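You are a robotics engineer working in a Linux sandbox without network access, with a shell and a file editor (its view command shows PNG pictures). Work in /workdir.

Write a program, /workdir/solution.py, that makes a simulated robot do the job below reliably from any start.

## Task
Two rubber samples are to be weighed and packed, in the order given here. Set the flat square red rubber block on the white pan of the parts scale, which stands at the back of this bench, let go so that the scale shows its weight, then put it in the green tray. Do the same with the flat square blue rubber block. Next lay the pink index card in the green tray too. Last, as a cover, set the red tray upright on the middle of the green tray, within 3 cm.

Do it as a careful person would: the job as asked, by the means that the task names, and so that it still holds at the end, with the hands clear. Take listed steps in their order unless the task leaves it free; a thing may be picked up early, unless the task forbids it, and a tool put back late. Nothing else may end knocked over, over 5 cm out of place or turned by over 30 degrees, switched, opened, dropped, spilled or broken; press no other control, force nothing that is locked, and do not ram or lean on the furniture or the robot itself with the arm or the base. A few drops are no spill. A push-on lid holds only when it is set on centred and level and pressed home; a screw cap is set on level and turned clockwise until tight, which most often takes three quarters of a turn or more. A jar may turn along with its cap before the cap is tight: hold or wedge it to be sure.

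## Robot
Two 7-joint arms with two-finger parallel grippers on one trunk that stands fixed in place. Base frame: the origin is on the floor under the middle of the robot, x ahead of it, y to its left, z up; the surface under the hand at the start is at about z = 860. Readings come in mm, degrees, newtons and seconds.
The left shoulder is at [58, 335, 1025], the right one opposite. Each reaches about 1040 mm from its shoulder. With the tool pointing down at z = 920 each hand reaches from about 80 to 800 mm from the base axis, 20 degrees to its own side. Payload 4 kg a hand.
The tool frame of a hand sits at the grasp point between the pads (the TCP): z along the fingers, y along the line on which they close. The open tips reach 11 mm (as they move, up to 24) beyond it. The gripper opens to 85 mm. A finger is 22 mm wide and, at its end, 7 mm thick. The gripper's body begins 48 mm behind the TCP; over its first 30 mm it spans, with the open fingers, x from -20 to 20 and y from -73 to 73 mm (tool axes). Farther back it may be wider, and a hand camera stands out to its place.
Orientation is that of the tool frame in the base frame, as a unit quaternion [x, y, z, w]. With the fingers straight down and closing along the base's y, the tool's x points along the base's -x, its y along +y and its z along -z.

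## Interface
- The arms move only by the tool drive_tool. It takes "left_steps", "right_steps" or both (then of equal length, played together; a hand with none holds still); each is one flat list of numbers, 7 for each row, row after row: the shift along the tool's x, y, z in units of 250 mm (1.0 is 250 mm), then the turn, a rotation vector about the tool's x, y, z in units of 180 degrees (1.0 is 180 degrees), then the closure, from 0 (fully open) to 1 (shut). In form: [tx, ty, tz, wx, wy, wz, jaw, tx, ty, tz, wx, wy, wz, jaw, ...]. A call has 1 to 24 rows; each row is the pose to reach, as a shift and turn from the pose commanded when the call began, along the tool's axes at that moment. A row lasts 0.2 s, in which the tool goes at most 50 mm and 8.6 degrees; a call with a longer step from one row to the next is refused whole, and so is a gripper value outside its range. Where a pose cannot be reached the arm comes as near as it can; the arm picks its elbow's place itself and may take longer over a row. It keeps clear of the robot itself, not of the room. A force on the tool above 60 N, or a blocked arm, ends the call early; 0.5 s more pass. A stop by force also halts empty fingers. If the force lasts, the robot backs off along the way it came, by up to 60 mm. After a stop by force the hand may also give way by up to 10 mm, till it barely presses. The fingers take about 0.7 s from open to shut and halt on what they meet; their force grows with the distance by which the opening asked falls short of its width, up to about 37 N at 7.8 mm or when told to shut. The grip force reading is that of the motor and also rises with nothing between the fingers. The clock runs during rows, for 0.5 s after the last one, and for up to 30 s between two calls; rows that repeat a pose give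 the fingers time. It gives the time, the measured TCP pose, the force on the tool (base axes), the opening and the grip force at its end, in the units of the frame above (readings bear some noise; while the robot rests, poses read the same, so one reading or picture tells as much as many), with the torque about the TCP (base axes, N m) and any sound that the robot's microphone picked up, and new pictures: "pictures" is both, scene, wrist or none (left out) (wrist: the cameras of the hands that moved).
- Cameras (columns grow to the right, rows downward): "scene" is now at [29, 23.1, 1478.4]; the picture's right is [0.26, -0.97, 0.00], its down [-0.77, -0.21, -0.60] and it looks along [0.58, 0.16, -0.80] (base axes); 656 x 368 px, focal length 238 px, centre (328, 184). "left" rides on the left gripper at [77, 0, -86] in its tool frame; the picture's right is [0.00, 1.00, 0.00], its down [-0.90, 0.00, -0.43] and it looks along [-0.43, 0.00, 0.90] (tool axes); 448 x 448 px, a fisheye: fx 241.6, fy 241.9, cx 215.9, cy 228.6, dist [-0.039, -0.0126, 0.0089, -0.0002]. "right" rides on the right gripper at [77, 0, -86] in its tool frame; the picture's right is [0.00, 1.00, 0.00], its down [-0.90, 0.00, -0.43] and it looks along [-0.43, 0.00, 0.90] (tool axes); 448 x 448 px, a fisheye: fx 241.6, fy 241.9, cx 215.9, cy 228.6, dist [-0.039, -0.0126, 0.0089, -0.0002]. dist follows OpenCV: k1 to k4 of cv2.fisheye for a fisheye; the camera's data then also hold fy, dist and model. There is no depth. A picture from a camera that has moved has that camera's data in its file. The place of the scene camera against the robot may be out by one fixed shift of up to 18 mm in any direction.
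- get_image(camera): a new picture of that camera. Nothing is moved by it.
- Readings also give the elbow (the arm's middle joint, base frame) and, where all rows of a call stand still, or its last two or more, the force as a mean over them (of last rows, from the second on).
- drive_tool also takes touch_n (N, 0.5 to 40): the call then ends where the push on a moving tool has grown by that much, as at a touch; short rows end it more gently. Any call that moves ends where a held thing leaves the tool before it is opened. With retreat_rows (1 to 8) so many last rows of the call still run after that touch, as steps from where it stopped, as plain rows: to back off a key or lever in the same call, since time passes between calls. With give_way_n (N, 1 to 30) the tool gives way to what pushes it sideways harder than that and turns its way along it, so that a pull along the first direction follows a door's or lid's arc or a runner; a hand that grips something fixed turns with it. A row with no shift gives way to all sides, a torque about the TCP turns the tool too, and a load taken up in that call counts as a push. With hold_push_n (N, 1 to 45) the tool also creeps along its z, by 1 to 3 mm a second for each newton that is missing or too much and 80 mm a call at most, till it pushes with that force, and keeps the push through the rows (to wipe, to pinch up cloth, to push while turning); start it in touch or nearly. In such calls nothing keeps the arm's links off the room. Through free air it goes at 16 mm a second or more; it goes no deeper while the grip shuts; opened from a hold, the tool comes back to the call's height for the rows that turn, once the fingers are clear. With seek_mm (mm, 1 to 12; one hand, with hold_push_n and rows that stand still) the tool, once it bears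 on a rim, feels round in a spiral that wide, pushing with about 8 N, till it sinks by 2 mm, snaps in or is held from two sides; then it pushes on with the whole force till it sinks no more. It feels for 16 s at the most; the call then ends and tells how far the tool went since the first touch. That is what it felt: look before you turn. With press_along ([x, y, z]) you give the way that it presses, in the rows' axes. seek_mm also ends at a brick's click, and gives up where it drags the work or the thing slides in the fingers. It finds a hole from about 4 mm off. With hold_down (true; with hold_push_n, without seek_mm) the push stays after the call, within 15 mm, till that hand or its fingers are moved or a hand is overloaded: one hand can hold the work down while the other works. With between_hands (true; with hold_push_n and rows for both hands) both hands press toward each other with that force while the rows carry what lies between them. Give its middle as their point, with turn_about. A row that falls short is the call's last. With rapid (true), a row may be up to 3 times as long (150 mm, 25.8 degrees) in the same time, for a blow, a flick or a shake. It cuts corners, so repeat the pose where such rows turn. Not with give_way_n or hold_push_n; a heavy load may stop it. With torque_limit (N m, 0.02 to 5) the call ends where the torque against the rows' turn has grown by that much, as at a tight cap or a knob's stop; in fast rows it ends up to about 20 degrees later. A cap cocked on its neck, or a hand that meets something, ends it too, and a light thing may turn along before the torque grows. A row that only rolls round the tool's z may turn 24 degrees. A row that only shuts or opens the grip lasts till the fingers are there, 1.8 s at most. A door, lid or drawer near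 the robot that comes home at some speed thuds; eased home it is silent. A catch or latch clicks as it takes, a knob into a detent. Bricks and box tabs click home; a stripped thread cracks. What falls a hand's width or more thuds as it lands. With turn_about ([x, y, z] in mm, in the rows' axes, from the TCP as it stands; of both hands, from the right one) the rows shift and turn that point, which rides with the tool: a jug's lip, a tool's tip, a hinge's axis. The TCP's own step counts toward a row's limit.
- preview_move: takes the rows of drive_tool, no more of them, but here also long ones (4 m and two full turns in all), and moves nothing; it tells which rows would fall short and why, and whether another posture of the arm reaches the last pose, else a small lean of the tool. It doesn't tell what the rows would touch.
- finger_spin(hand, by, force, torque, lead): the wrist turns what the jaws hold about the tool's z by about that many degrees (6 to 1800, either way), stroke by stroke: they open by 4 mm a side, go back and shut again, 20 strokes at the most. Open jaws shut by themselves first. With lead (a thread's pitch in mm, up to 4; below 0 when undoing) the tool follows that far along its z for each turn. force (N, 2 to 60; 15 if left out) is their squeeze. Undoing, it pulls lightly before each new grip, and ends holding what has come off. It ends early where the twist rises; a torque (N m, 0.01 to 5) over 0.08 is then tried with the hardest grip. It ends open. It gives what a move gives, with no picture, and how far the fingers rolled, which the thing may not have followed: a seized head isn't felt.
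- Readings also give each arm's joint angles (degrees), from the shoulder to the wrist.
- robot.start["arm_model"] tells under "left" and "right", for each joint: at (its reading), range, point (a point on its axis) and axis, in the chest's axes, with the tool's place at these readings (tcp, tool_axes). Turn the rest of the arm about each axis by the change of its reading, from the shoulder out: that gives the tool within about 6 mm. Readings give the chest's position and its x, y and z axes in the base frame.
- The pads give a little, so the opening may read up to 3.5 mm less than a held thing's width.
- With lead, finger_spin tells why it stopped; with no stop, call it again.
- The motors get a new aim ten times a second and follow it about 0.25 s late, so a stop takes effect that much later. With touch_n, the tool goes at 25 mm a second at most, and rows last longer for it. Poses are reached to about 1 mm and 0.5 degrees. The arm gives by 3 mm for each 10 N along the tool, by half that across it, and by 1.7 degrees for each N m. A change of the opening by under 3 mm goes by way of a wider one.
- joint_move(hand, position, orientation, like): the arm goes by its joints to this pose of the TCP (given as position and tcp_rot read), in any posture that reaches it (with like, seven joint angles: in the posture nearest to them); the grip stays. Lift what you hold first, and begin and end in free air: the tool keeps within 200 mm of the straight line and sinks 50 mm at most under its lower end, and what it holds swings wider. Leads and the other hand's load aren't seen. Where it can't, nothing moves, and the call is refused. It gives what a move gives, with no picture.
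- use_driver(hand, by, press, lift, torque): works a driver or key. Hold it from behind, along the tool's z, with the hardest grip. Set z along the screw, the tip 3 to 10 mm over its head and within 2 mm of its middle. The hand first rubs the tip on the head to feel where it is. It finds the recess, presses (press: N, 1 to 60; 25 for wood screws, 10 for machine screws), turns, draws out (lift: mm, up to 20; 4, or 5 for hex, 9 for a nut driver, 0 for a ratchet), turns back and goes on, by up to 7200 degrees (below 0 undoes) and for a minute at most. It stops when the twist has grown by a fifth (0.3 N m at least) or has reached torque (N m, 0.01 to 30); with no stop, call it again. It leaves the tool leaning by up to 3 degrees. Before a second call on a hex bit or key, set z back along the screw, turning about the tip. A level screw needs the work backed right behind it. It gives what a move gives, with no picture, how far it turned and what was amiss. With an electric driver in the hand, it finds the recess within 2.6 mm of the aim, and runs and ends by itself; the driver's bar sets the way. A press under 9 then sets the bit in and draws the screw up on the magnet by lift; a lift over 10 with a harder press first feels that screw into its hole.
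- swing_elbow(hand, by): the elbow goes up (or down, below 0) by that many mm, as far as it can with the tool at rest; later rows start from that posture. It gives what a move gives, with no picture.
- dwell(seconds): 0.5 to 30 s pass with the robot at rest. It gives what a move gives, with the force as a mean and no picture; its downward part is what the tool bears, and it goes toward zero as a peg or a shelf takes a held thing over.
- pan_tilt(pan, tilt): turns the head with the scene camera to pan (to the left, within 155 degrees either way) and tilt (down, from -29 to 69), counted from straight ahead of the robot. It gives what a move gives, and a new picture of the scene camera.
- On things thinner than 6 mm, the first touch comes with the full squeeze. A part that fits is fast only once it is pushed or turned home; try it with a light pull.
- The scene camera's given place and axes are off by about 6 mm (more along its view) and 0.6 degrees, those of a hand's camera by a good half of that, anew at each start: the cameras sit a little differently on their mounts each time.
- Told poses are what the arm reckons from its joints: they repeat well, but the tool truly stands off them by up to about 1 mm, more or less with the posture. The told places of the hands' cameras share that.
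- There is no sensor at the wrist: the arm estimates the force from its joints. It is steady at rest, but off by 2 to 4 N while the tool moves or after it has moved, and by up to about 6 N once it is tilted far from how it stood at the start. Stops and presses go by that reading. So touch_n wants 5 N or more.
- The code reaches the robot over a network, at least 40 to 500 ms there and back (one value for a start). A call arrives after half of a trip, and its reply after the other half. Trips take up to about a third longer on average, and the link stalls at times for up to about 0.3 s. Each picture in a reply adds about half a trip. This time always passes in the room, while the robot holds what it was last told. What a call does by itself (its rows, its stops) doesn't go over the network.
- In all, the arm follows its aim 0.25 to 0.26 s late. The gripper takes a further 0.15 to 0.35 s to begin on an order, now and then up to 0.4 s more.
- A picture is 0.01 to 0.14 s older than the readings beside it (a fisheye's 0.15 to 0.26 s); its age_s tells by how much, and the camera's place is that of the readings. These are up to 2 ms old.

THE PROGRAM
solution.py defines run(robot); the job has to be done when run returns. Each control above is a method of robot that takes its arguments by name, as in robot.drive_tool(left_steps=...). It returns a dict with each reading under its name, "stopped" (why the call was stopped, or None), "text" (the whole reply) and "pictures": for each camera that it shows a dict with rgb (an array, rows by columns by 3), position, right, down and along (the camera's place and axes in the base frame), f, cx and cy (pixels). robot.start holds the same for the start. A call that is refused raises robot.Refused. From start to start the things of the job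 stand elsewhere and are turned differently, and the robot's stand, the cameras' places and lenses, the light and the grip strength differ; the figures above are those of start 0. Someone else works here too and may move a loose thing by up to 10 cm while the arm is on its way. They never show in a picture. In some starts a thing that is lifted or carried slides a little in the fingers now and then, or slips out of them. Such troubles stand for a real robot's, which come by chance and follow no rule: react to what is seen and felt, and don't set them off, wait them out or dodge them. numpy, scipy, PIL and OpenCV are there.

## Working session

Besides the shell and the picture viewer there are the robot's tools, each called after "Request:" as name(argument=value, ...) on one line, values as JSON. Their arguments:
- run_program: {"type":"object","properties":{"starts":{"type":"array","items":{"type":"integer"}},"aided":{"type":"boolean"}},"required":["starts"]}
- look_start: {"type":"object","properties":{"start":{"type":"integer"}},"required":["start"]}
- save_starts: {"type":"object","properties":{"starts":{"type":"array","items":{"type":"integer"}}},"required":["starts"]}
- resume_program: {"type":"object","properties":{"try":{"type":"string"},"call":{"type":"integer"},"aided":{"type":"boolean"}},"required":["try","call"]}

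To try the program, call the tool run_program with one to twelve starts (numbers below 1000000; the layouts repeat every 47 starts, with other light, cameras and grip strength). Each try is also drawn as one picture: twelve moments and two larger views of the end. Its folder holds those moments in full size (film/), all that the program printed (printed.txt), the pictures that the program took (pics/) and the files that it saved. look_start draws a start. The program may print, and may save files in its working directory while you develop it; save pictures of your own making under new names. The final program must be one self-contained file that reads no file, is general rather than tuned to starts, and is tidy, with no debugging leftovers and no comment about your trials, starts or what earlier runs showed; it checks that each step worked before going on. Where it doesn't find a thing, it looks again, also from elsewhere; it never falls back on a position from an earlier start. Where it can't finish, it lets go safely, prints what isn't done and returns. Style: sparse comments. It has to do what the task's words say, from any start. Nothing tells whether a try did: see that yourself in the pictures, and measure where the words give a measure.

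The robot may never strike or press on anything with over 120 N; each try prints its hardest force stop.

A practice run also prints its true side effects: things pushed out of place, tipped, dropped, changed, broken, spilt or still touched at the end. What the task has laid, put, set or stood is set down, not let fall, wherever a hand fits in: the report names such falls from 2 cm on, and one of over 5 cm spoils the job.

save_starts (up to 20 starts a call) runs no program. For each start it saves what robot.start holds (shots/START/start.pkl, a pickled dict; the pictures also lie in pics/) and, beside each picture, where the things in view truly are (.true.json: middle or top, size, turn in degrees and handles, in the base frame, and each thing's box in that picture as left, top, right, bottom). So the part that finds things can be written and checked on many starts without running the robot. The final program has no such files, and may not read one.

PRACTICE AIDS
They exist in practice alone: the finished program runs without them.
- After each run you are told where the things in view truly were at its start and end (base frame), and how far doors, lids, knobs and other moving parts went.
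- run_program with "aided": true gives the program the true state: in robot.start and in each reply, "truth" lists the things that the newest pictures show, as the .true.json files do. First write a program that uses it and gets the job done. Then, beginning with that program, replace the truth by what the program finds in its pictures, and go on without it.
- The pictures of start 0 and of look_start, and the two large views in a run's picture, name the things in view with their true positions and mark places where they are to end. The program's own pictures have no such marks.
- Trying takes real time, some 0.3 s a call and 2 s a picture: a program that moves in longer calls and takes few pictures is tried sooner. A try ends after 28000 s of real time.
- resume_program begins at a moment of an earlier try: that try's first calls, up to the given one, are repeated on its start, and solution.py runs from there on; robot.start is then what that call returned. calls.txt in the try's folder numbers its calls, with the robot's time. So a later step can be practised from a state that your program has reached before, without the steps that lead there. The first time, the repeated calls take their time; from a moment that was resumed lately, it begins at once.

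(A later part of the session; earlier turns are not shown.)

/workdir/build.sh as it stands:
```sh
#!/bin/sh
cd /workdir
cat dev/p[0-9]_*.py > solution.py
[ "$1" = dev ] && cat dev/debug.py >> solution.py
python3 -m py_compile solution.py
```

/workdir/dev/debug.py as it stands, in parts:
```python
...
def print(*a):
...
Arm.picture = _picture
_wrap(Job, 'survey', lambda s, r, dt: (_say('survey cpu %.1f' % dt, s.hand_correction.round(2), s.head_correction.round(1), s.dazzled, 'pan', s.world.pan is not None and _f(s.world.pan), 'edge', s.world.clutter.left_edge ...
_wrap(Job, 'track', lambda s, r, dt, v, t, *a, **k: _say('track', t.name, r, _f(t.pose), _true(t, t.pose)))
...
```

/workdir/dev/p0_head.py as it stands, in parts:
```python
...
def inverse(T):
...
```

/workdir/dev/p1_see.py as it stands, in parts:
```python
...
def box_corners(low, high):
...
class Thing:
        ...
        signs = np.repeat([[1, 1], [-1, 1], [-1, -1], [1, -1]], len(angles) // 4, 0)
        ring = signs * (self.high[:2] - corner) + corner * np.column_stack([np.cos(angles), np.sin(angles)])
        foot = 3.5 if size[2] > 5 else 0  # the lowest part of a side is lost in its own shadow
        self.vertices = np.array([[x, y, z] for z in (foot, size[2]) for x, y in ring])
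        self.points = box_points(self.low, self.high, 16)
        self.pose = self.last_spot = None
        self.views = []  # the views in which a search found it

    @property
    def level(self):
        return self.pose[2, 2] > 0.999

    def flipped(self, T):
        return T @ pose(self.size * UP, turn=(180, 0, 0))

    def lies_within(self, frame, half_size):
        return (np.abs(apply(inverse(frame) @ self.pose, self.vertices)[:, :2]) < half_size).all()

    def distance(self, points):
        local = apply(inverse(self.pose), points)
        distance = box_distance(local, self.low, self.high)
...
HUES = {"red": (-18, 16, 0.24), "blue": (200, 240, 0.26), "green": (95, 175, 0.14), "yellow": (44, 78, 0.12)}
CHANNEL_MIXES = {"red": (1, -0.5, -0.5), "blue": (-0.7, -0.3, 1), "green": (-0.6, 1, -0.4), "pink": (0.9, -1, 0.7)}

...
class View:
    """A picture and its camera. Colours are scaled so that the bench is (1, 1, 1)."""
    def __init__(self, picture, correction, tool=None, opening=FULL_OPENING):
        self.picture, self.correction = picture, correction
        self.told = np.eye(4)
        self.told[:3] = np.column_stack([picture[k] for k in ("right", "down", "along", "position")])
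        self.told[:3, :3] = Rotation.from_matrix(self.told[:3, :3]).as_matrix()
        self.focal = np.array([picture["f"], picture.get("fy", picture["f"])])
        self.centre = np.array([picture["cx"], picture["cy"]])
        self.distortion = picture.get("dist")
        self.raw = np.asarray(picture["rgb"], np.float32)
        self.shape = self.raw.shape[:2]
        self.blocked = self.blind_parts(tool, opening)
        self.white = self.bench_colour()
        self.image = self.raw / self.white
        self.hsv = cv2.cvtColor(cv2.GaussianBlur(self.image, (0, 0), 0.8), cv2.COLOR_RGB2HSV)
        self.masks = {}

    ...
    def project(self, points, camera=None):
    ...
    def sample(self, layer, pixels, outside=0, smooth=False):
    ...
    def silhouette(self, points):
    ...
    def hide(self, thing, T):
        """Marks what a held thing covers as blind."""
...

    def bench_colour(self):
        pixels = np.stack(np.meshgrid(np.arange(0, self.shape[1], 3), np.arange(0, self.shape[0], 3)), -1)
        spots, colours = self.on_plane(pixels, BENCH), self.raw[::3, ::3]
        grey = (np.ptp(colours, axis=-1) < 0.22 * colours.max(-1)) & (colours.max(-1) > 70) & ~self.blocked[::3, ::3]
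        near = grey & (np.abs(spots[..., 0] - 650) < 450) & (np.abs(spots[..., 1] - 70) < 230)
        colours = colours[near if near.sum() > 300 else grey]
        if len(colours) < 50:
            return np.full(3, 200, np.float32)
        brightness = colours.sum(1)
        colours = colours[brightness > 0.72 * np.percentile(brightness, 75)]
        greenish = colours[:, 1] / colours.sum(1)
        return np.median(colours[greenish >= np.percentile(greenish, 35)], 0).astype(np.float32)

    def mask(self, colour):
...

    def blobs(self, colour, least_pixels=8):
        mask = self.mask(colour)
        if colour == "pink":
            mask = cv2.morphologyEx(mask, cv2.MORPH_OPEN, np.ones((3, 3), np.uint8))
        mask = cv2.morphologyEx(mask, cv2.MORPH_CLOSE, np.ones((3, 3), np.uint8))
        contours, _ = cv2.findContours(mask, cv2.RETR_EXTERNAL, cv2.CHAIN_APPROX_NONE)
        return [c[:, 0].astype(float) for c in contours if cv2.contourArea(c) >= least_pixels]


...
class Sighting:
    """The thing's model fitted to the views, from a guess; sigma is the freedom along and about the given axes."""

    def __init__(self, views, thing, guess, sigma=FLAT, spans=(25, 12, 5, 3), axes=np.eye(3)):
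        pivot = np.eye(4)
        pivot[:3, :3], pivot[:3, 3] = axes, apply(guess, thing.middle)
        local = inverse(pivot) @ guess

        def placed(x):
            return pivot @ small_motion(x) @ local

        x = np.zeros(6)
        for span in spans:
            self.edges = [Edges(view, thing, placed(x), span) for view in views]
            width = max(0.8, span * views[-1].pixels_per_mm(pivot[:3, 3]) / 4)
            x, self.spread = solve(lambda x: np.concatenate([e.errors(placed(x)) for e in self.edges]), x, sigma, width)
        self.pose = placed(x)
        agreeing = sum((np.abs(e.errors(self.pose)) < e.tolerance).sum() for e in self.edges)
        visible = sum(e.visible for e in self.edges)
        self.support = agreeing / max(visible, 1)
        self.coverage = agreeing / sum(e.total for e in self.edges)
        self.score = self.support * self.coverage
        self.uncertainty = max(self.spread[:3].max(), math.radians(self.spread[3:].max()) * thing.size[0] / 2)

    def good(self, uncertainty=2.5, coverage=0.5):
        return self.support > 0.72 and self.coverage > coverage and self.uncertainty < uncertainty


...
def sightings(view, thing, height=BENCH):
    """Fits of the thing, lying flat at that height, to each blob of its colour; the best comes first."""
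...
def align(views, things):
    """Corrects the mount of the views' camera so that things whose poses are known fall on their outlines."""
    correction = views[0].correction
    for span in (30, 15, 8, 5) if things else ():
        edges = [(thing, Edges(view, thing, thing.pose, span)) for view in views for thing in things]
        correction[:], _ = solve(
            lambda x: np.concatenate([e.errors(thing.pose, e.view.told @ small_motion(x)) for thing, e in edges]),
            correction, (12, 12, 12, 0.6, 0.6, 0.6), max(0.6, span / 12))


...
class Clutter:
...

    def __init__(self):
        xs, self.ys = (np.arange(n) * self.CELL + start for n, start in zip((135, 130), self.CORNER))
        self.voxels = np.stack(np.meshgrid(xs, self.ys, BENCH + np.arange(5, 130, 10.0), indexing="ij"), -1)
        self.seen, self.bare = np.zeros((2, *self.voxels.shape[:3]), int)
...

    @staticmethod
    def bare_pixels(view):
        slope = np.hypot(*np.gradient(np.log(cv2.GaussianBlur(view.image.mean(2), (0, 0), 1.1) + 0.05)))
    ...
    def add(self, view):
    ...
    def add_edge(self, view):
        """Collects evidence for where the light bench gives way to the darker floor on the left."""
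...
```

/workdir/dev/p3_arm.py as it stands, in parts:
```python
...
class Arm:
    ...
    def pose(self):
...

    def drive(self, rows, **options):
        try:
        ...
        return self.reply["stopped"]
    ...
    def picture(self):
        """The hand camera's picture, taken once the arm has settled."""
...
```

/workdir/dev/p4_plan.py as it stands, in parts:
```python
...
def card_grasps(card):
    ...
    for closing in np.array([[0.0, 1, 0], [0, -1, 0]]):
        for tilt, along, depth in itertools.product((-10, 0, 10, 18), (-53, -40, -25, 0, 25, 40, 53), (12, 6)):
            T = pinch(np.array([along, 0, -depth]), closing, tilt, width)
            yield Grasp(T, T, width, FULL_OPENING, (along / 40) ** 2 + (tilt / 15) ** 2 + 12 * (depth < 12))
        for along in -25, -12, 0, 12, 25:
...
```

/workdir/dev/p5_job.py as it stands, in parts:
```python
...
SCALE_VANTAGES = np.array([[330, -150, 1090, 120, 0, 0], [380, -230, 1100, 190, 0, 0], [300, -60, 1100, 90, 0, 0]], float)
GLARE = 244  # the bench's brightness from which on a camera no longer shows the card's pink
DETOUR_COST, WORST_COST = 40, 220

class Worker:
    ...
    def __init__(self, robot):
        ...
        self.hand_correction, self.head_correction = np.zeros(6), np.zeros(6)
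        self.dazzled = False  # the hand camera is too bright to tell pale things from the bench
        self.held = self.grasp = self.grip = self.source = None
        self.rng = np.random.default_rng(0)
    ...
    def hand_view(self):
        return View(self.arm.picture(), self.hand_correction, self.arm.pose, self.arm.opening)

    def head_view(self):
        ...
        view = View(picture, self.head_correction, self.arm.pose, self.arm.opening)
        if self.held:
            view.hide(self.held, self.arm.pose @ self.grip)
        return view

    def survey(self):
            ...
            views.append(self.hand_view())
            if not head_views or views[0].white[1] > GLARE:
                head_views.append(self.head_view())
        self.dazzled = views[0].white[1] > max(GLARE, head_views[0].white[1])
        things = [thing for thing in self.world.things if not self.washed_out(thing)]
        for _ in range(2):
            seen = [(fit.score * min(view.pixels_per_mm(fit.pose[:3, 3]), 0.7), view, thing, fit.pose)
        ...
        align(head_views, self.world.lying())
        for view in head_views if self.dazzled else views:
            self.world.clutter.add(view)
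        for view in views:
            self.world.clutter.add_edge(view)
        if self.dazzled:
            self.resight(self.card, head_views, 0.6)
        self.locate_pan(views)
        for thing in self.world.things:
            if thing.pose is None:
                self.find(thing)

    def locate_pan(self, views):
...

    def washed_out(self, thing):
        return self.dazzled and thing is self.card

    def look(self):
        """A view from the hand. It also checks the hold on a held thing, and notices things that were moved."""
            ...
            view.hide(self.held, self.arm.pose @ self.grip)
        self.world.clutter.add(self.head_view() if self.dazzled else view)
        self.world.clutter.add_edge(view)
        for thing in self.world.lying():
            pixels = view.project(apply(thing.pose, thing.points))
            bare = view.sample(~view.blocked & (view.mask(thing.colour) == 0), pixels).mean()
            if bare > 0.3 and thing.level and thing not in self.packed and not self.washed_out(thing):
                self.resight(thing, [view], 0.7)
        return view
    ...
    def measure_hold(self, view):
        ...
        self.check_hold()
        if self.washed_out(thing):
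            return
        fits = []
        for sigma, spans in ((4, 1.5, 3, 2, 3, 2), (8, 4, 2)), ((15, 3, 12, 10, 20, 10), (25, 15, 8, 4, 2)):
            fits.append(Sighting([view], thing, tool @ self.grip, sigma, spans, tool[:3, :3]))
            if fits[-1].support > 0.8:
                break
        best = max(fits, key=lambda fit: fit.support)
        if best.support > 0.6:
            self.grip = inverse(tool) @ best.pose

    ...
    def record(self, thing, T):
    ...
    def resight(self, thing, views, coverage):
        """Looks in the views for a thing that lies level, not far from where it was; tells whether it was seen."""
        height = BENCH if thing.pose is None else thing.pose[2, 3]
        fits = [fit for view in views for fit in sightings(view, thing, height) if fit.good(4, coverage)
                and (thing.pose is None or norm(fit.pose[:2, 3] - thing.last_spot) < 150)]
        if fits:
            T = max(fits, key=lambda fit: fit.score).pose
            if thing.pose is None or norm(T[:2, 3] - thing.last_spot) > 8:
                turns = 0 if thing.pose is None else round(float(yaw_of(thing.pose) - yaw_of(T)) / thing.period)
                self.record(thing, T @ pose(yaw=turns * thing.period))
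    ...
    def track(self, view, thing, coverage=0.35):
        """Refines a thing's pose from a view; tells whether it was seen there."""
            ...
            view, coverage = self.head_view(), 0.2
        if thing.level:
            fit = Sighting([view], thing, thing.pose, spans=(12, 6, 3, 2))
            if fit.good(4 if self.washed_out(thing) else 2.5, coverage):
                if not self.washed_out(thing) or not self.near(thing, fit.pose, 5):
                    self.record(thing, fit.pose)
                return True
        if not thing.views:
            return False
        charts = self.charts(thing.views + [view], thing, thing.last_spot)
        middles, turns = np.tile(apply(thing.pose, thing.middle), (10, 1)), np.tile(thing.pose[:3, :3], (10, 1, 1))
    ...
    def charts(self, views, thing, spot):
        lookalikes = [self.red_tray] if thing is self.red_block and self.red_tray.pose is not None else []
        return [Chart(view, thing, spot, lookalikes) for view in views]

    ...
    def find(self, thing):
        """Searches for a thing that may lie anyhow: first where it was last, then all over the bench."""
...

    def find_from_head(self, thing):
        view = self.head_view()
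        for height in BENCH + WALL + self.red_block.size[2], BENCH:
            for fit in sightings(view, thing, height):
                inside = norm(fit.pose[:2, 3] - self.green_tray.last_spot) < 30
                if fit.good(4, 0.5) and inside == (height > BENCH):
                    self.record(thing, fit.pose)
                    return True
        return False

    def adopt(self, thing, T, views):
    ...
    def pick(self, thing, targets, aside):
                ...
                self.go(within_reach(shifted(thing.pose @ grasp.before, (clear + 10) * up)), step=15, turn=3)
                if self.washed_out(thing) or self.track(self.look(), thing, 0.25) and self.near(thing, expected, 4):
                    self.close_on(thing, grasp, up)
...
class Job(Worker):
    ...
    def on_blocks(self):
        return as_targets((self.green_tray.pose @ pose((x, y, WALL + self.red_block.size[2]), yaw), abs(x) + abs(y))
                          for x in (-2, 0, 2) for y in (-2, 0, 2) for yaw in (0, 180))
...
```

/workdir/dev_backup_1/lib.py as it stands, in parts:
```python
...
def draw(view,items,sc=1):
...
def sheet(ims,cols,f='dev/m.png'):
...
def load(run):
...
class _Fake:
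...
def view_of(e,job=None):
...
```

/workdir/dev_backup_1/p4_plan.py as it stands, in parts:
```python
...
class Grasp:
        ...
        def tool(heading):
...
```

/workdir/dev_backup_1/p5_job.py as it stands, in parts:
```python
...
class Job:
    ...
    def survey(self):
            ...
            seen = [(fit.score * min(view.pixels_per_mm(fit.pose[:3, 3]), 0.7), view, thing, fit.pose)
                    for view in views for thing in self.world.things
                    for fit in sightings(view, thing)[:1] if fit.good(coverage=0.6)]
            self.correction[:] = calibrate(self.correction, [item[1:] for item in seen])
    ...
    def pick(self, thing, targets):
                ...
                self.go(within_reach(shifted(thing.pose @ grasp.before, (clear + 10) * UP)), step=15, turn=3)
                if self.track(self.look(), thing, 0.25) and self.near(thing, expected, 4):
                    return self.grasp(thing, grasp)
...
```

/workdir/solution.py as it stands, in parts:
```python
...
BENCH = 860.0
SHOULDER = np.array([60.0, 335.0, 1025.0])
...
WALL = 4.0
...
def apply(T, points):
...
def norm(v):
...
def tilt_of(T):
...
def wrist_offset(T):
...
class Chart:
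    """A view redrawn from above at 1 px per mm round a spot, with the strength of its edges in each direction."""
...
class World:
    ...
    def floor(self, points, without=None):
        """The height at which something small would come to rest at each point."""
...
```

```bash
cd /workdir && python3 - <<'E'
def edit(p,*pairs):
    s=open(p).read()
    for a,b in pairs:
        assert s.count(a)==1,(p,a,s.count(a))
        s=s.replace(a,b)
    open(p,'w').write(s)
edit('dev/p1_see.py',
('''CHANNEL_MIXES = {''','''GLARE = 228  # the bench's brightness from which on pale things begin to burn out
CHANNEL_MIXES = {'''),
('''        self.image = self.raw / self.white
''','''        self.glaring = self.white[1] > GLARE
        self.image = self.raw / self.white
'''),
('''    def bench_colour(self):''','''    def hide_arm(self, joints):
        for a, b in zip(joints, joints[1:]):
            for point in np.linspace(a, b, 10):
                self.blocked |= self.silhouette(point + box_corners((-42,) * 3, (42,) * 3))

    def washes_out(self, thing):
        return self.glaring and thing.colour == "pink"

    def bench_colour(self):'''))
edit('dev/p3_arm.py',
('''    def drive(self, rows''','''    @property
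    def joints(self):
        return SHOULDER, np.array(self.reply["left_elbow"]), SHOULDER + wrist_offset(self.pose)

    def drive(self, rows'''))
edit('dev/p5_job.py',
('''GLARE = 244  # the bench's brightness from which on a camera no longer shows the card's pink
''',''),
('''        self.dazzled = False  # the hand camera is too bright to tell pale things from the bench
''',''),
('''        return View(self.arm.picture(), self.hand_correction, self.arm.pose, self.arm.opening)
''','''        """The exposure wavers, so a glaring picture is taken again."""
        views = []
        while len(views) < 5 and all(view.glaring for view in views):
            views.append(View(self.arm.picture(), self.hand_correction, self.arm.pose, self.arm.opening))
        return min(views, key=lambda view: view.white[1])
'''),
('''        if self.held:
            view.hide(self.held, self.arm.pose @ self.grip)
        return view
''','''        view.hide_arm(self.arm.joints)
        if self.held:
            view.hide(self.held, self.arm.pose @ self.grip)
        return view
'''),
('''            if not head_views or views[0].white[1] > GLARE:
                head_views.append(self.head_view())
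        self.dazzled = views[0].white[1] > max(GLARE, head_views[0].white[1])
        things = [thing for thing in self.world.things if not self.washed_out(thing)]
''','''            if not head_views or views[-1].glaring:
                head_views.append(self.head_view())
'''),
('''for view in views for thing in things
''','''for view in views for thing in self.world.things
'''),
('''        for view in head_views if self.dazzled else views:
            self.world.clutter.add(view)
        for view in views:
            self.world.clutter.add_edge(view)
        if self.dazzled:
            self.resight(self.card, head_views, 0.6)
        self.locate_pan(views)
        for thing in self.world.things:
            if thing.pose is None:
                self.find(thing)
''','''        for view in [view for view in views if not view.glaring] + head_views[1:]:
            self.world.clutter.add(view)
        for view in views:
            self.world.clutter.add_edge(view)
        self.locate_pan(views)
        for thing in self.world.things:
            if thing.pose is None and not any(self.find_level(thing, view) for view in head_views):
                self.find(thing)
'''),
('''    def washed_out(self, thing):
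        return self.dazzled and thing is self.card

''',''),
('''self.head_view() if self.dazzled else view)''','''self.head_view() if view.glaring else view)'''),
('''and not self.washed_out(thing):
                self.resight''','''and not view.washes_out(thing):
                self.resight'''),
('''        if self.washed_out(thing):
            return
        fits = []''','''        fits = []'''),
('''        if best.support > 0.6:''','''        if best.support > (0.8 if view.washes_out(thing) else 0.6):'''),
('''        height = BENCH if thing.pose is None else thing.pose[2, 3]
        fits = [fit for view in views for fit in sightings(view, thing, height) if fit.good(4, coverage)
                and (thing.pose is None or norm(fit.pose[:2, 3] - thing.last_spot) < 150)]
''','''        fits = [fit for view in views for fit in sightings(view, thing, thing.pose[2, 3])
                if fit.good(4, coverage) and norm(fit.pose[:2, 3] - thing.last_spot) < 150]
'''),
('''            if thing.pose is None or norm(T[:2, 3] - thing.last_spot) > 8:
                turns = 0 if thing.pose is None else round(''','''            if norm(T[:2, 3] - thing.last_spot) > 8:
                turns = round('''),
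('''        if self.washed_out(thing):
            view, coverage = self.head_view(), 0.2
        if thing.level:
            fit = Sighting([view], thing, thing.pose, spans=(12, 6, 3, 2))
            if fit.good(4 if self.washed_out(thing) else 2.5, coverage):
                if not self.washed_out(thing) or not self.near(thing, fit.pose, 5):
                    self.record(thing, fit.pose)
                return True
        if not thing.views:
''','''        if thing.level:
            fit = Sighting([view], thing, thing.pose, spans=(12, 6, 3, 2))
            if fit.good(coverage=coverage):
                self.record(thing, fit.pose)
                return True
        if view.washes_out(thing):
            return self.confirm_from_head(thing)
        if not thing.views:
'''),
('''    @staticmethod
    def near(''','''    def confirm_from_head(self, thing):
        """The head camera is coarse, so it only tells whether the thing may still be where it is thought to be."""
        view = self.head_view()
        if thing.level:
            fit = Sighting([view], thing, thing.pose, spans=(12, 6, 3, 2))
            if fit.good(4, 0.6) and not self.near(thing, fit.pose, 5):
                self.record(thing, fit.pose)
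        return view.share_without(thing) < 0.3

    @staticmethod
    def near('''),
('''            pixels = view.project(apply(thing.pose, thing.points))
            bare = view.sample(~view.blocked & (view.mask(thing.colour) == 0), pixels).mean()
            if bare > 0.3 and''','''            if view.share_without(thing) > 0.3 and'''),
('''        return [Chart(view, thing, spot, lookalikes) for view in views]''',
'''        views = [view for view in views if not view.washes_out(thing)] or views
        return [Chart(view, thing, spot, lookalikes) for view in views]'''),
('''            if self.washed_out(thing):
                if self.find_from_head(thing):
                    return
                continue
''','''            if thing not in self.blocks and (
                    self.find_level(thing, view) or view.washes_out(thing) and self.find_level(thing, self.head_view())):
                return
'''),
('''    def find_from_head(self, thing):
        view = self.head_view()
        for height in BENCH + WALL + self.red_block.size[2], BENCH:
            for fit in sightings(view, thing, height):
                inside = norm(fit.pose[:2, 3] - self.green_tray.last_spot) < 30
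                if fit.good(4, 0.5) and inside == (height > BENCH):
                    self.record(thing, fit.pose)
                    return True
        return False
''','''    def find_level(self, thing, view):
        """Looks for a thing that lies flat on the bench, or where it belongs in or on the green tray."""
        tray = self.green_tray
        for fit in sightings(view, thing):
            if fit.good(4, 0.6) and self.world.floor(apply(fit.pose, thing.points)).max() < BENCH + 1:
                self.record(thing, fit.pose)
                return True
        if tray.pose is not None:
            for fit in sightings(view, thing, BENCH + (tray.size[2] if thing.wall else STACK_HEIGHT)):
                if fit.good(4, 0.5) and norm(fit.pose[:2, 3] - tray.last_spot) < 25:
                    self.record(thing, fit.pose)
                    return True
        return False
'''),
('''if self.washed_out(thing) or self.track(self.look(), thing, 0.25) and''','''if self.track(self.look(), thing, 0.25) and'''),
('''DETOUR_COST, WORST_COST''','''STACK_HEIGHT = WALL + 16  # of a block's top in a tray
DETOUR_COST, WORST_COST'''),
('''WALL + self.red_block.size[2]), yaw)''','''STACK_HEIGHT), yaw)'''),
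)
edit('dev/p1_see.py',
('''    def blobs(self, colour''','''    def share_without(self, thing):
        """How much of the place where a thing should show is seen to lack its colour."""
        coloured = ndimage.binary_dilation(self.mask(thing.colour), iterations=2)
        return self.sample(~self.blocked & ~coloured, self.project(apply(thing.pose, thing.points))).mean()

    def blobs(self, colour'''))
edit('dev/debug.py',(" s.dazzled,",""))
E
./build.sh dev; grep -n "washed_out\|dazzled" solution.py
python3 - <<'E'
exec(open('dev/lib.py').read())
log=load('012_start3'); j=Job(_Fake())
e=[e for e in log if e['n'] in(305,308)]
ims=[]
for k,x in enumerate(e):
    v=view_of(x); th=j.red_tray; tool=x['tool']
    for sigma, spans in ((4, 1.5, 3, 2, 3, 2), (8, 4, 2)), ((15, 3, 12, 10, 20, 10), (25, 15, 8, 4, 2)):
        f=Sighting([v], th, tool @ x['grip'], sigma, spans, tool[:3, :3]); print(f.support,f.coverage,f.spread,tilt_of(f.pose),f.pose[:3,3])
        ims.append(draw(v,[(th,f.pose)],1.4))
sheet(ims,2)
E
```

```text
1.0 0.59375 [0.25 0.25 1.24 0.98 0.31 0.21] 0.7455138557921276 [406.29 -44.05 889.  ]
1.0 0.59375 [0.28 0.3  1.6  1.27 0.31 0.23] 0.624430753301145 [406.25 -44.11 888.85]
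0.9896907216494846 0.6 [0.29 0.38 1.58 1.48 0.31 0.3 ] 3.544180508584009 [553.36  64.75 916.94]
1.0 0.60625 [0.63 0.64 3.89 3.57 0.42 0.58] 4.700213742686739 [553.6   64.78 918.21]
```

View /workdir/dev/m.png

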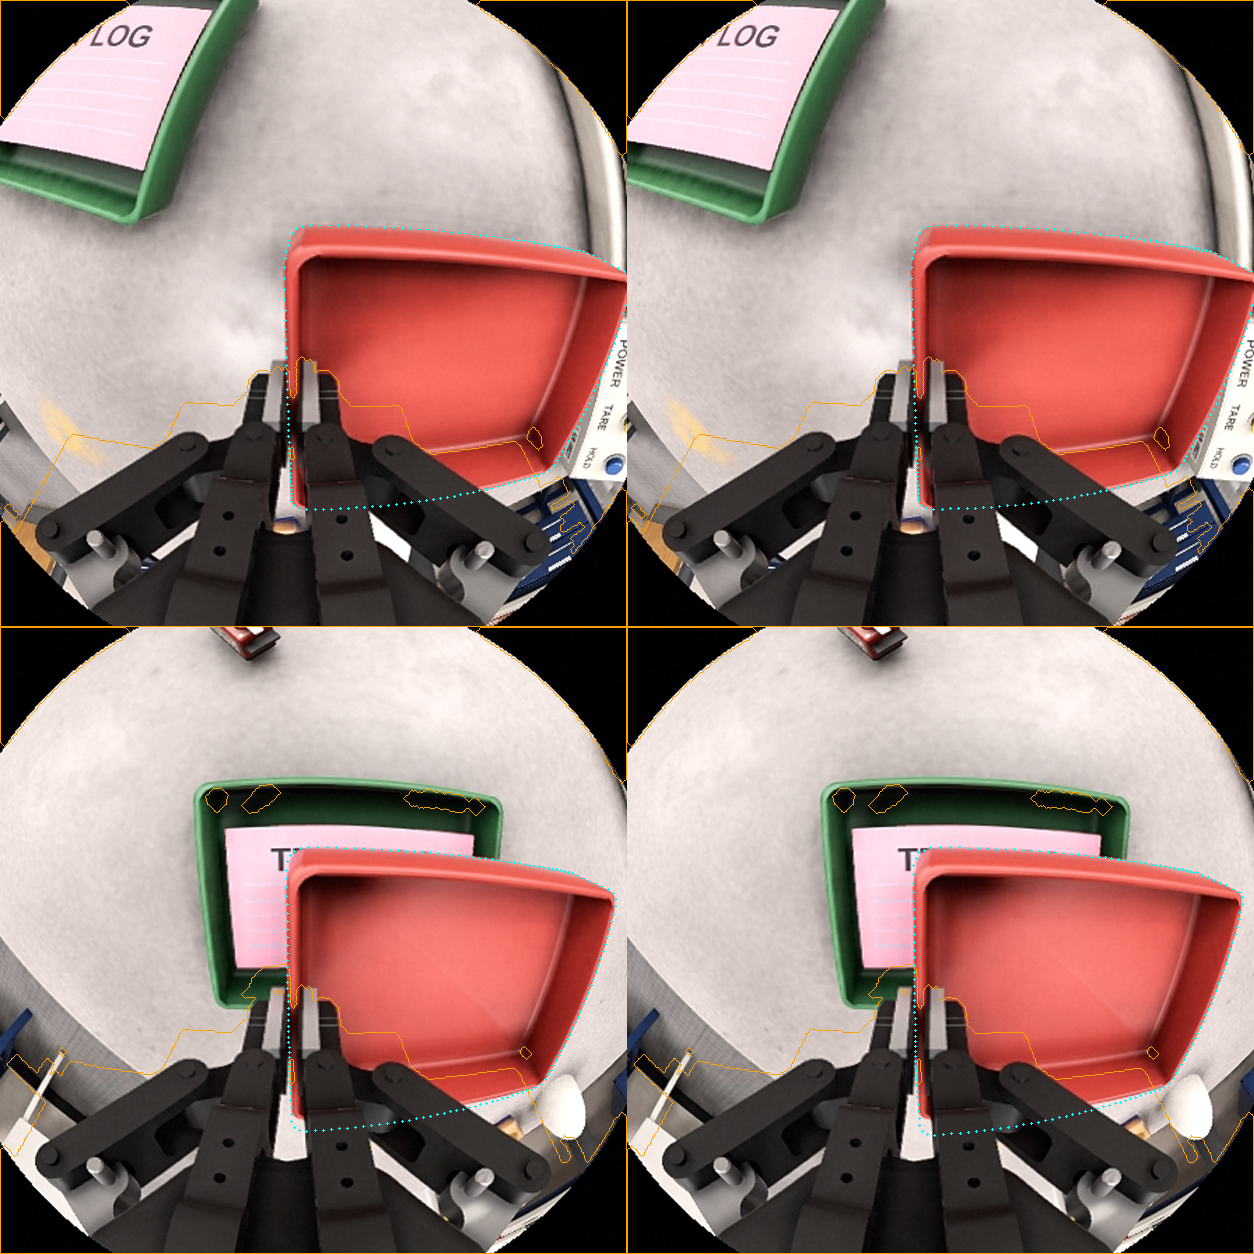

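```bash
cd /workdir && cat >> dev/lib.py <<'E'
def edit(p,*pairs):
    s=open(p).read()
    for a,b in pairs:
        assert s.count(a)==1,(p,a,s.count(a))
        s=s.replace(a,b)
    open(p,'w').write(s)
E
cat > dev/ed.py <<'E'
def edit(p,*pairs):
    p='/workdir/dev/'+p
    s=open(p).read()
    for a,b in pairs:
        assert s.count(a)==1,(p,a,s.count(a))
        s=s.replace(a,b)
    open(p,'w').write(s)
E
python3 - <<'E'
exec(open('dev/ed.py').read())
edit('p1_see.py',
('''sigma is the freedom along and about the given axes."""''','''sigma is its freedom along and about the pivot's axes."""'''),
('''axes=np.eye(3)):
        pivot = np.eye(4)
        pivot[:3, :3], pivot[:3, 3] = axes, apply(guess, thing.middle)
''','''pivot=None):
        pivot = pose(apply(guess, thing.middle)) if pivot is None else pivot
'''))
edit('p5_job.py',
('''((4, 1.5, 3, 2, 3, 2), (8, 4, 2)), ((15, 3, 12, 10, 20, 10), (25, 15, 8, 4, 2)):''','''((6, 1, 6, 0.7, 4, 1), (10, 5, 2)), ((15, 3, 12, 8, 20, 8), (25, 15, 8, 4, 2)):'''),
('''spans, tool[:3, :3]))''','''spans, tool))'''))
E
cat > dev/t17.py <<'E'
exec(open('dev/lib.py').read())
j=Job(_Fake()); th={t.name:t for t in j.world.things}
names={'red block':'rubber sample','blue block':'rubber sample','green tray':'green parts tray','red tray':'red parts tray'}
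for r in sys.argv[1:]:
    for x in load(r):
        if not x['held']: continue
        v=view_of(x); t=th[x['held']]; tool=x['tool']
        f=Sighting([v], t, tool @ x['grip'], (6, 1, 6, 0.7, 4, 1), (10, 5, 2), tool)
        m=apply(f.pose,t.middle); c=[q for q in x['truth'] if q['name']==names.get(t.name,t.name)]
        if not c: continue
        q=min(c,key=lambda q:norm(np.array(q['centre'])-m))
        print(r,x['n'],t.name,'sup %.2f'%f.support,'err',m-q['centre'],'tilt %.1f/%s'%(tilt_of(f.pose),q['tilt']),'slide',(inverse(tool)@f.pose-x['grip'])[:3,3])
E
python3 dev/t17.py 012_start3 012_start0 012_start41 009_start44
```

```text
012_start3 38 red block sup 0.99 err [ 0.5  -0.77 -1.09] tilt 0.6/0 slide [-0.77 -0.17  0.67]
012_start3 42 red block sup 0.98 err [-1.31  0.22 -1.14] tilt 0.3/1 slide [-1.47  0.03  0.19]
012_start3 63 red block sup 0.98 err [-1.57 -0.26 -0.64] tilt 0.4/0 slide [-0.92  1.05  0.69]
012_start3 67 red block sup 0.99 err [ 1.09 -0.64 -0.69] tilt 0.5/1 slide [ 1.79 -0.37  0.09]
012_start3 88 blue block sup 1.00 err [ 0.01  0.88 -1.16] tilt 1.7/0 slide [-1.55  0.1   0.9 ]
012_start3 92 blue block sup 0.97 err [-0.88  0.38 -1.44] tilt 1.2/1 slide [-1.15 -0.26  9.04]
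012_start3 113 blue block sup 0.99 err [-1.46  0.36 -1.74] tilt 1.2/0 slide [-1.99  0.47  1.42]
012_start3 117 blue block sup 0.99 err [ 0.96 -0.81 -0.36] tilt 0.9/2 slide [ 1.76 -0.01  2.01]
012_start3 281 index card sup 0.98 err [ 1.49 -0.29  1.31] tilt 0.2/0 slide [ 0.75  0.03 -1.68]
012_start3 285 index card sup 1.00 err [ 0.83 -0.09  1.56] tilt 0.3/1 slide [-0.53 -0.   -0.4 ]
012_start3 305 red tray sup 1.00 err [-0.88 -0.26  0.07] tilt 0.4/1 slide [-0.37  0.6   1.3 ]
012_start3 308 red tray sup 1.00 err [-1.09 -0.01 -0.77] tilt 0.1/1 slide [-0.32  0.08 11.12]
012_start0 27 red block sup 1.00 err [-1.   -0.67 -2.48] tilt 0.7/0 slide [-1.26  0.38  1.81]
012_start0 31 red block sup 1.00 err [-1.23  0.55 -1.78] tilt 0.4/2 slide [-0.05 -0.31 -0.31]
012_start0 52 red block sup 1.00 err [-0.58  0.6  -1.66] tilt 0.2/0 slide [-1.67 -0.17  1.54]
012_start0 56 red block sup 0.98 err [-1.65 -1.29 -1.43] tilt 1.4/1 slide [-0.02  1.03 -0.69]
012_start0 77 blue block sup 1.00 err [-1.06 -1.11 -0.95] tilt 0.6/0 slide [-0.65  0.73  1.11]
012_start0 81 blue block sup 0.99 err [-1.89 -1.15 -1.53] tilt 0.2/1 slide [0.31 0.07 0.07]
012_start0 102 blue block sup 0.96 err [-2.2  -0.33 -2.3 ] tilt 1.2/0 slide [-1.45  1.31  1.65]
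012_start0 106 blue block sup 0.99 err [-0.71 -1.99 -1.22] tilt 1.0/1 slide [ 0.14  0.23 -0.72]
012_start0 145 index card sup 0.99 err [-0.26 -1.39  1.81] tilt 0.6/0 slide [-0.1   0.3  -1.78]
012_start0 149 index card sup 0.99 err [-0.24 -1.57  1.84] tilt 0.3/0 slide [-0.6   0.83 -0.07]
012_start0 170 red tray sup 0.99 err [-0.27 -0.53  0.44] tilt 1.0/0 slide [-0.82 -0.25  0.15]
012_start0 174 red tray sup 1.00 err [-0.11 -1.24 -0.25] tilt 0.4/1 slide [-0.09  1.07  0.61]
012_start41 27 red block sup 1.00 err [-0.3   1.92 -1.56] tilt 0.3/0 slide [-0.74 -0.36  1.45]
012_start41 31 red block sup 0.99 err [ 0.01  1.91 -1.49] tilt 0.2/0 slide [-0.47  0.16  0.19]
012_start41 52 red block sup 0.99 err [-0.41  1.29 -1.23] tilt 0.6/0 slide [-1.06 -0.26  1.27]
012_start41 56 red block sup 0.99 err [ 0.23  0.87 -0.1 ] tilt 1.5/1 slide [ 0.66 -0.   -0.96]
012_start41 77 blue block sup 0.99 err [-0.97 -0.07 -1.49] tilt 3.3/0 slide [-1.78  0.03  2.53]
012_start41 82 blue block sup 0.98 err [ 0.32 -1.73 -1.22] tilt 0.5/3 slide [-1.02 -0.22  1.22]
012_start41 104 blue block sup 0.99 err [ 1.03  2.03 -2.79] tilt 1.3/0 slide [-2.11  0.03  2.33]
012_start41 108 blue block sup 0.96 err [ 1.06  2.12 -1.24] tilt 1.7/2 slide [ 0.97  0.18 -1.08]
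012_start41 147 index card sup 0.99 err [0.54 1.5  1.63] tilt 0.3/0 slide [-0.01 -0.45 -1.56]
012_start41 151 index card sup 1.00 err [0.27 1.88 2.05] tilt 5.9/6 slide [-0.02  0.41 -0.07]
012_start41 172 red tray sup 0.99 err [ 0.24  0.92 -0.35] tilt 0.5/1 slide [-0.41  0.92  0.89]
012_start41 176 red tray sup 0.89 err [0.69 1.62 0.02] tilt 5.8/5 slide [-0.06 -0.03  0.18]
009_start44 25 red block sup 0.99 err [-0.93 -0.06 -1.97] tilt 3.3/1 slide [-0.92 -0.41  1.86]
009_start44 30 red block sup 0.99 err [ 0.14 -0.28 -3.58] tilt 2.9/0 slide [-0.09  0.16  2.11]
009_start44 51 red block sup 1.00 err [-0.12  0.26 -2.63] tilt 1.6/0 slide [-1.85 -0.02  1.83]
009_start44 55 red block sup 0.97 err [-1.23 -0.78 -2.04] tilt 1.1/1 slide [ 0.05  0.74 -0.64]
009_start44 75 blue block sup 1.00 err [-0.23 -0.35 -3.05] tilt 1.6/0 slide [-1.87 -0.1   1.95]
009_start44 79 blue block sup 1.00 err [-0.27  0.55 -2.69] tilt 1.1/2 slide [-0.37  0.47  0.35]
009_start44 100 blue block sup 1.00 err [ 0.27 -0.03 -2.35] tilt 1.9/0 slide [-1.54 -0.21  2.32]
009_start44 104 blue block sup 1.00 err [-0.75 -0.98 -2.64] tilt 0.5/2 slide [-0.43  0.94 -0.8 ]
009_start44 124 index card sup 1.00 err [-0.57 -0.28  1.64] tilt 0.2/1 slide [ 0.49  3.74 -1.39]
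009_start44 127 index card sup 1.00 err [-0.7  -0.5   1.43] tilt 0.3/0 slide [0.02 0.26 0.32]
009_start44 147 red tray sup 1.00 err [ 0.02 -0.62 -0.33] tilt 0.2/1 slide [0.01 1.36 0.79]
009_start44 150 red tray sup 1.00 err [-0.43 -0.68 -0.8 ] tilt 0.3/1 slide [0.29 0.2  0.1 ]
```

```bash
cd /workdir && python3 - <<'E'
exec(open('dev/ed.py').read())
edit('p4_plan.py',('''(12, 6)):''','''(14, 6)):'''),('''12 * (depth < 12)''','''12 * (depth < 10)'''))
E
python3 dev/t16.py 0 41; ./build.sh dev
cat > dev/sum.sh <<'E'
#!/bin/sh
# short digest of dev logs
for d in "$@"; do echo "== $d"; grep -E '\*\*\*|FOUND|examine|resight|False|survey|left the tool|preview' $d/dev.txt | grep -v 'Done' | cut -c1-170; done
E
chmod +x dev/sum.sh
```

```text
 0 4+3 | 0+1 | 1+0 | 0+0 | *0+2 4+7 | 0+2 | 3s
41 0+0 | 0+5 | 0+2 | 0+3 | *1+1 16+7 | 0+1 | 3s
```

Request:
run_program(starts=[3,19,35,36], aided=true)

```text
start 3: the program ran to its end; ended at 425 s after 282 calls; force stops 0; side effects: none; picture: runs/014_start3/film.png
truly, at the start (base frame, mm): rubber sample middle [559.0, 229.0, 868.0], turned -69.0 degrees; parts scale pan top [485.0, -255.0, 898.0], turned 180.0 degrees; green parts tray middle [604.0, 77.0, 877.0], turned -132.0 degrees; rubber sample middle [322.0, 270.0, 868.0], turned -58.0 degrees; index card middle [368.0, 128.0, 861.0], turned -173.0 degrees; red parts tray middle [407.0, -43.0, 877.0], turned -110.0 degrees; parts scale power switch middle [358.0, -188.0, 927.0], turned to 44.0 degrees (shut 0.0, open 44.0); parts scale tare button middle [305.0, -189.0, 917.0], slid to -0.0 (shut 0.0, open 3.0); parts scale load cell middle [485.0, -255.0, 895.0], slid to 0.0 (shut -1.0, open 4.0); parts scale hold button middle [252.0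, -189.0, 917.0], slid to -0.0 (shut 0.0, open 3.0); rubber stamp middle [240.0, 100.0, 899.0], turned 180.0 degrees; servo tester pulse dial middle [693.0, -186.0, 921.0], turned to 0.0 degrees (shut 0.0, open 100.0); nose cone middle [240.0, 27.0, 897.0], turned 177.0 degrees; parts scale cord middle [295.0, -414.0, 874.0]; parts scale plug middle [285.0, -496.0, 960.0], turned 180.0 degrees; servo tester middle [770.0, -230.0, 920.0], turned 180.0 degrees
truly, at the end (base frame, mm): parts scale pan top [485.0, -255.0, 898.0], turned 180.0 degrees; green parts tray middle [604.0, 77.0, 877.0], turned -132.0 degrees; red parts tray middle [605.0, 76.0, 912.0], turned -133.0 degrees; servo middle [760.0, 17.0, 878.0], turned 175.0 degrees; parts scale plug middle [285.0, -496.0, 960.0], turned 180.0 degrees; servo middle [840.0, 17.0, 878.0], turned -173.0 degrees; servo middle [920.0, 17.0, 878.0], turned -178.0 degrees; servo tester pulse dial middle [693.0, -186.0, 921.0], turned to 0.0 degrees (shut 0.0, open 100.0); parts scale cord middle [295.0, -414.0, 874.0]; servo tester middle [770.0, -230.0, 920.0], turned 180.0 degrees
truly, parts that move: parts scale power switch turns from 0 (shut) to 44 (open) degrees: 44 at the start, 44 to 44 on the way, 44 at the end; parts scale tare button slides from 0 (shut) to 3 (open) mm: -0 at the start, -0 to -0 on the way, -0 at the end; parts scale load cell slides from -1 (shut) to 4 (open) mm: 0 at the start, 0 to 0.2 on the way, -0 at the end; parts scale hold button slides from 0 (shut) to 3 (open) mm: -0 at the start, -0 to -0 on the way, -0 at the end; servo tester pulse dial turns from 0 (shut) to 100 (open) degrees: 0 at the start, 0 to 0 on the way, 0 at the end; servo tester power switch turns from 0 (shut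) to 44 (open) degrees: -0 at the start, -0 to -0 on the way, -0 at the end; hardness tester zero button slides from 0 (shut) to 3 (open) mm: -0 at the start, -0 to -0 on the way, -0 at the end; hardness tester ram slides from 0 (shut) to 46 (open) mm: 0 at the start, 0 to 0 on the way, 0 at the end
Setback: the red tray slipped out of the fingers.

start 19: the program ran to its end; ended at 696 s after 432 calls; force stops 0; side effects: none; picture: runs/014_start19/film.png
truly, at the start (base frame, mm): rubber sample middle [647.0, 242.0, 868.0], turned -86.0 degrees; parts scale pan top [485.0, -255.0, 898.0], turned 180.0 degrees; green parts tray middle [592.0, 85.0, 877.0], turned 39.0 degrees; rubber sample middle [258.0, 240.0, 868.0], turned -133.0 degrees; index card middle [460.0, 259.0, 861.0], turned -57.0 degrees; red parts tray middle [372.0, 16.0, 877.0], turned -67.0 degrees; parts scale power switch middle [358.0, -188.0, 927.0], turned to 44.0 degrees (shut 0.0, open 44.0); parts scale tare button middle [305.0, -189.0, 917.0], slid to -0.0 (shut 0.0, open 3.0); parts scale load cell middle [485.0, -255.0, 895.0], slid to 0.0 (shut -1.0, open 4.0); parts scale hold button middle [252.0, -189.0, 917.0], slid to -0.0 (shut 0.0, open 3.0); nose cone middle [240.0, -81.0, 897.0], turned 177.0 degrees; servo tester pulse dial middle [693.0, -186.0, 921.0], turned to 0.0 degrees (shut 0.0, open 100.0); rubber stamp middle [240.0, 100.0, 899.0], turned 180.0 degrees; servo tester power switch middle [773.0, -180.0, 920.0], turned to -0.0 degrees (shut 0.0, open 44.0); servo middle [760.0, -91.0, 878.0], turned 175.0 degrees; servo tester middle [770.0, -230.0, 920.0], turned 180.0 degrees
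truly, at the end (base frame, mm): parts scale pan top [485.0, -255.0, 898.0], turned 180.0 degrees; green parts tray middle [592.0, 85.0, 877.0], turned 39.0 degrees; red parts tray middle [593.0, 85.0, 912.0], turned -141.0 degrees; parts scale plug middle [285.0, -496.0, 960.0], turned 180.0 degrees; servo middle [760.0, -91.0, 878.0], turned 175.0 degrees; servo middle [840.0, -91.0, 878.0], turned -173.0 degrees; servo tester pulse dial middle [693.0, -186.0, 921.0], turned to 0.0 degrees (shut 0.0, open 100.0); parts scale cord middle [295.0, -414.0, 874.0]; servo middle [920.0, -91.0, 878.0], turned -178.0 degrees; servo tester middle [770.0, -230.0, 920.0], turned 180.0 degrees
truly, parts that move: parts scale power switch turns from 0 (shut) to 44 (open) degrees: 44 at the start, 44 to 44 on the way, 44 at the end; parts scale tare button slides from 0 (shut) to 3 (open) mm: -0 at the start, -0 to -0 on the way, -0 at the end; parts scale load cell slides from -1 (shut) to 4 (open) mm: 0 at the start, 0 to 0.1 on the way, -0 at the end; parts scale hold button slides from 0 (shut) to 3 (open) mm: -0 at the start, -0 to -0 on the way, -0 at the end; servo tester pulse dial turns from 0 (shut) to 100 (open) degrees: 0 at the start, 0 to 0 on the way, 0 at the end; servo tester power switch turns from 0 (shut) to 44 (open) degrees: -0 at the start, -0 to -0 on the way, -0 at the end; hardness tester zero button slides from 0 (shut) to 3 (open) mm: -0 at the start, -0 to -0 on the way, -0 at the end; hardness tester ram slides from 0 (shut) to 46 (open) mm: 0 at the start, 0 to 0 on the way, 0 at the end
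Setback: the red block slipped out of the fingers.

start 35: the program ran to its end; ended at 639 s after 326 calls; force stops 0; side effects: none; picture: runs/014_start35/film.png
truly, at the start (base frame, mm): rubber sample middle [921.0, 99.0, 868.0], turned -60.0 degrees; parts scale pan top [485.0, -255.0, 898.0], turned 180.0 degrees; green parts tray middle [657.0, 181.0, 877.0], turned -34.0 degrees; rubber sample middle [292.0, 192.0, 868.0], turned 127.0 degrees; index card middle [432.0, 132.0, 861.0], turned -169.0 degrees; red parts tray middle [430.0, -67.0, 877.0], turned 9.0 degrees; parts scale power switch middle [358.0, -188.0, 927.0], turned to 44.0 degrees (shut 0.0, open 44.0); parts scale tare button middle [305.0, -189.0, 917.0], slid to -0.0 (shut 0.0, open 3.0); parts scale load cell middle [485.0, -255.0, 895.0], slid to 0.0 (shut -1.0, open 4.0); parts scale hold button middle [252.0, -189.0, 917.0], slid to -0.0 (shut 0.0, open 3.0); nose cone middle [284.0, -40.0, 897.0], turned 177.0 degrees; rubber stamp middle [240.0, 100.0, 899.0], turned 180.0 degrees; servo tester pulse dial middle [693.0, -186.0, 921.0], turned to 0.0 degrees (shut 0.0, open 100.0); parts scale cord middle [295.0, -414.0, 874.0]; parts scale plug middle [285.0, -496.0, 960.0], turned 180.0 degrees; servo tester middle [770.0, -230.0, 920.0], turned 180.0 degrees
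truly, at the end (base frame, mm): parts scale pan top [485.0, -255.0, 898.0], turned 180.0 degrees; green parts tray middle [656.0, 181.0, 877.0], turned -34.0 degrees; red parts tray middle [657.0, 180.0, 912.0], turned -34.0 degrees; parts scale plug middle [285.0, -496.0, 960.0], turned 180.0 degrees; servo middle [804.0, -50.0, 878.0], turned 175.0 degrees; parts scale cord middle [295.0, -414.0, 874.0]; servo middle [884.0, -50.0, 878.0], turned -173.0 degrees; servo middle [964.0, -50.0, 878.0], turned -178.0 degrees; servo tester pulse dial middle [693.0, -186.0, 921.0], turned to 0.0 degrees (shut 0.0, open 100.0); servo tester power switch middle [773.0, -180.0, 920.0], turned to -0.0 degrees (shut 0.0, open 44.0)
truly, parts that move: parts scale power switch turns from 0 (shut) to 44 (open) degrees: 44 at the start, 44 to 44 on the way, 44 at the end; parts scale tare button slides from 0 (shut) to 3 (open) mm: -0 at the start, -0 to -0 on the way, -0 at the end; parts scale load cell slides from -1 (shut) to 4 (open) mm: 0 at the start, 0 to 0.3 on the way, -0 at the end; parts scale hold button slides from 0 (shut) to 3 (open) mm: -0 at the start, -0 to -0 on the way, -0 at the end; servo tester pulse dial turns from 0 (shut) to 100 (open) degrees: 0 at the start, 0 to 0 on the way, 0 at the end; servo tester power switch turns from 0 (shut) to 44 (open) degrees: -0 at the start, -0 to -0 on the way, -0 at the end; hardness tester zero button slides from 0 (shut) to 3 (open) mm: -0 at the start, -0 to -0 on the way, -0 at the end; hardness tester ram slides from 0 (shut) to 46 (open) mm: 0 at the start, 0 to 0 on the way, 0 at the end
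Setback: the index card could not be set down.
Setback: the index card could not be set down.

start 36: the program ran to its end; ended at 351 s after 186 calls; force stops 0; side effects: none; picture: runs/014_start36/film.png
truly, at the start (base frame, mm): rubber sample middle [967.0, 144.0, 868.0], turned -135.0 degrees; parts scale pan top [485.0, -255.0, 898.0], turned 180.0 degrees; green parts tray middle [620.0, 164.0, 877.0], turned 15.0 degrees; rubber sample middle [437.0, 166.0, 868.0], turned -156.0 degrees; index card middle [257.0, 260.0, 861.0], turned -143.0 degrees; red parts tray middle [541.0, -85.0, 877.0], turned -177.0 degrees; parts scale power switch middle [358.0, -188.0, 927.0], turned to 44.0 degrees (shut 0.0, open 44.0); parts scale tare button middle [305.0, -189.0, 917.0], slid to -0.0 (shut 0.0, open 3.0); parts scale load cell middle [485.0, -255.0, 895.0], slid to 0.0 (shut -1.0, open 4.0); parts scale hold button middle [252.0, -189.0, 917.0], slid to -0.0 (shut 0.0, open 3.0); servo tester pulse dial middle [693.0, -186.0, 921.0], turned to 0.0 degrees (shut 0.0, open 100.0); nose cone middle [240.0, 26.0, 897.0], turned 177.0 degrees; rubber stamp middle [240.0, 100.0, 899.0], turned 180.0 degrees; servo tester power switch middle [773.0, -180.0, 920.0], turned to -0.0 degrees (shut 0.0, open 44.0); servo tester middle [770.0, -230.0, 920.0], turned 180.0 degrees; parts scale cord middle [295.0, -414.0, 874.0]
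truly, at the end (base frame, mm): parts scale pan top [485.0, -255.0, 898.0], turned 180.0 degrees; green parts tray middle [620.0, 164.0, 877.0], turned 15.0 degrees; red parts tray middle [620.0, 164.0, 912.0], turned -165.0 degrees; parts scale plug middle [285.0, -496.0, 960.0], turned 180.0 degrees; servo middle [760.0, 16.0, 878.0], turned 175.0 degrees; parts scale cord middle [295.0, -414.0, 874.0]; servo middle [840.0, 16.0, 878.0], turned -173.0 degrees; servo middle [920.0, 16.0, 878.0], turned -178.0 degrees; rubber stamp middle [240.0, 100.0, 899.0], turned 180.0 degrees; servo tester pulse dial middle [693.0, -186.0, 921.0], turned to 0.0 degrees (shut 0.0, open 100.0)
truly, parts that move: parts scale power switch turns from 0 (shut) to 44 (open) degrees: 44 at the start, 44 to 44 on the way, 44 at the end; parts scale tare button slides from 0 (shut) to 3 (open) mm: -0 at the start, -0 to -0 on the way, -0 at the end; parts scale load cell slides from -1 (shut) to 4 (open) mm: 0 at the start, 0 to 0.2 on the way, -0 at the end; parts scale hold button slides from 0 (shut) to 3 (open) mm: -0 at the start, -0 to -0 on the way, -0 at the end; servo tester pulse dial turns from 0 (shut) to 100 (open) degrees: 0 at the start, 0 to 0 on the way, 0 at the end; servo tester power switch turns from 0 (shut) to 44 (open) degrees: -0 at the start, -0 to -0 on the way, -0 at the end; hardness tester zero button slides from 0 (shut) to 3 (open) mm: -0 at the start, -0 to -0 on the way, -0 at the end; hardness tester ram slides from 0 (shut) to 46 (open) mm: 0 at the start, 0 to 0 on the way, 0 at the end
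Setback: no grasp on the index card is in reach.
Setback: no grasp on the index card is in reach.
```

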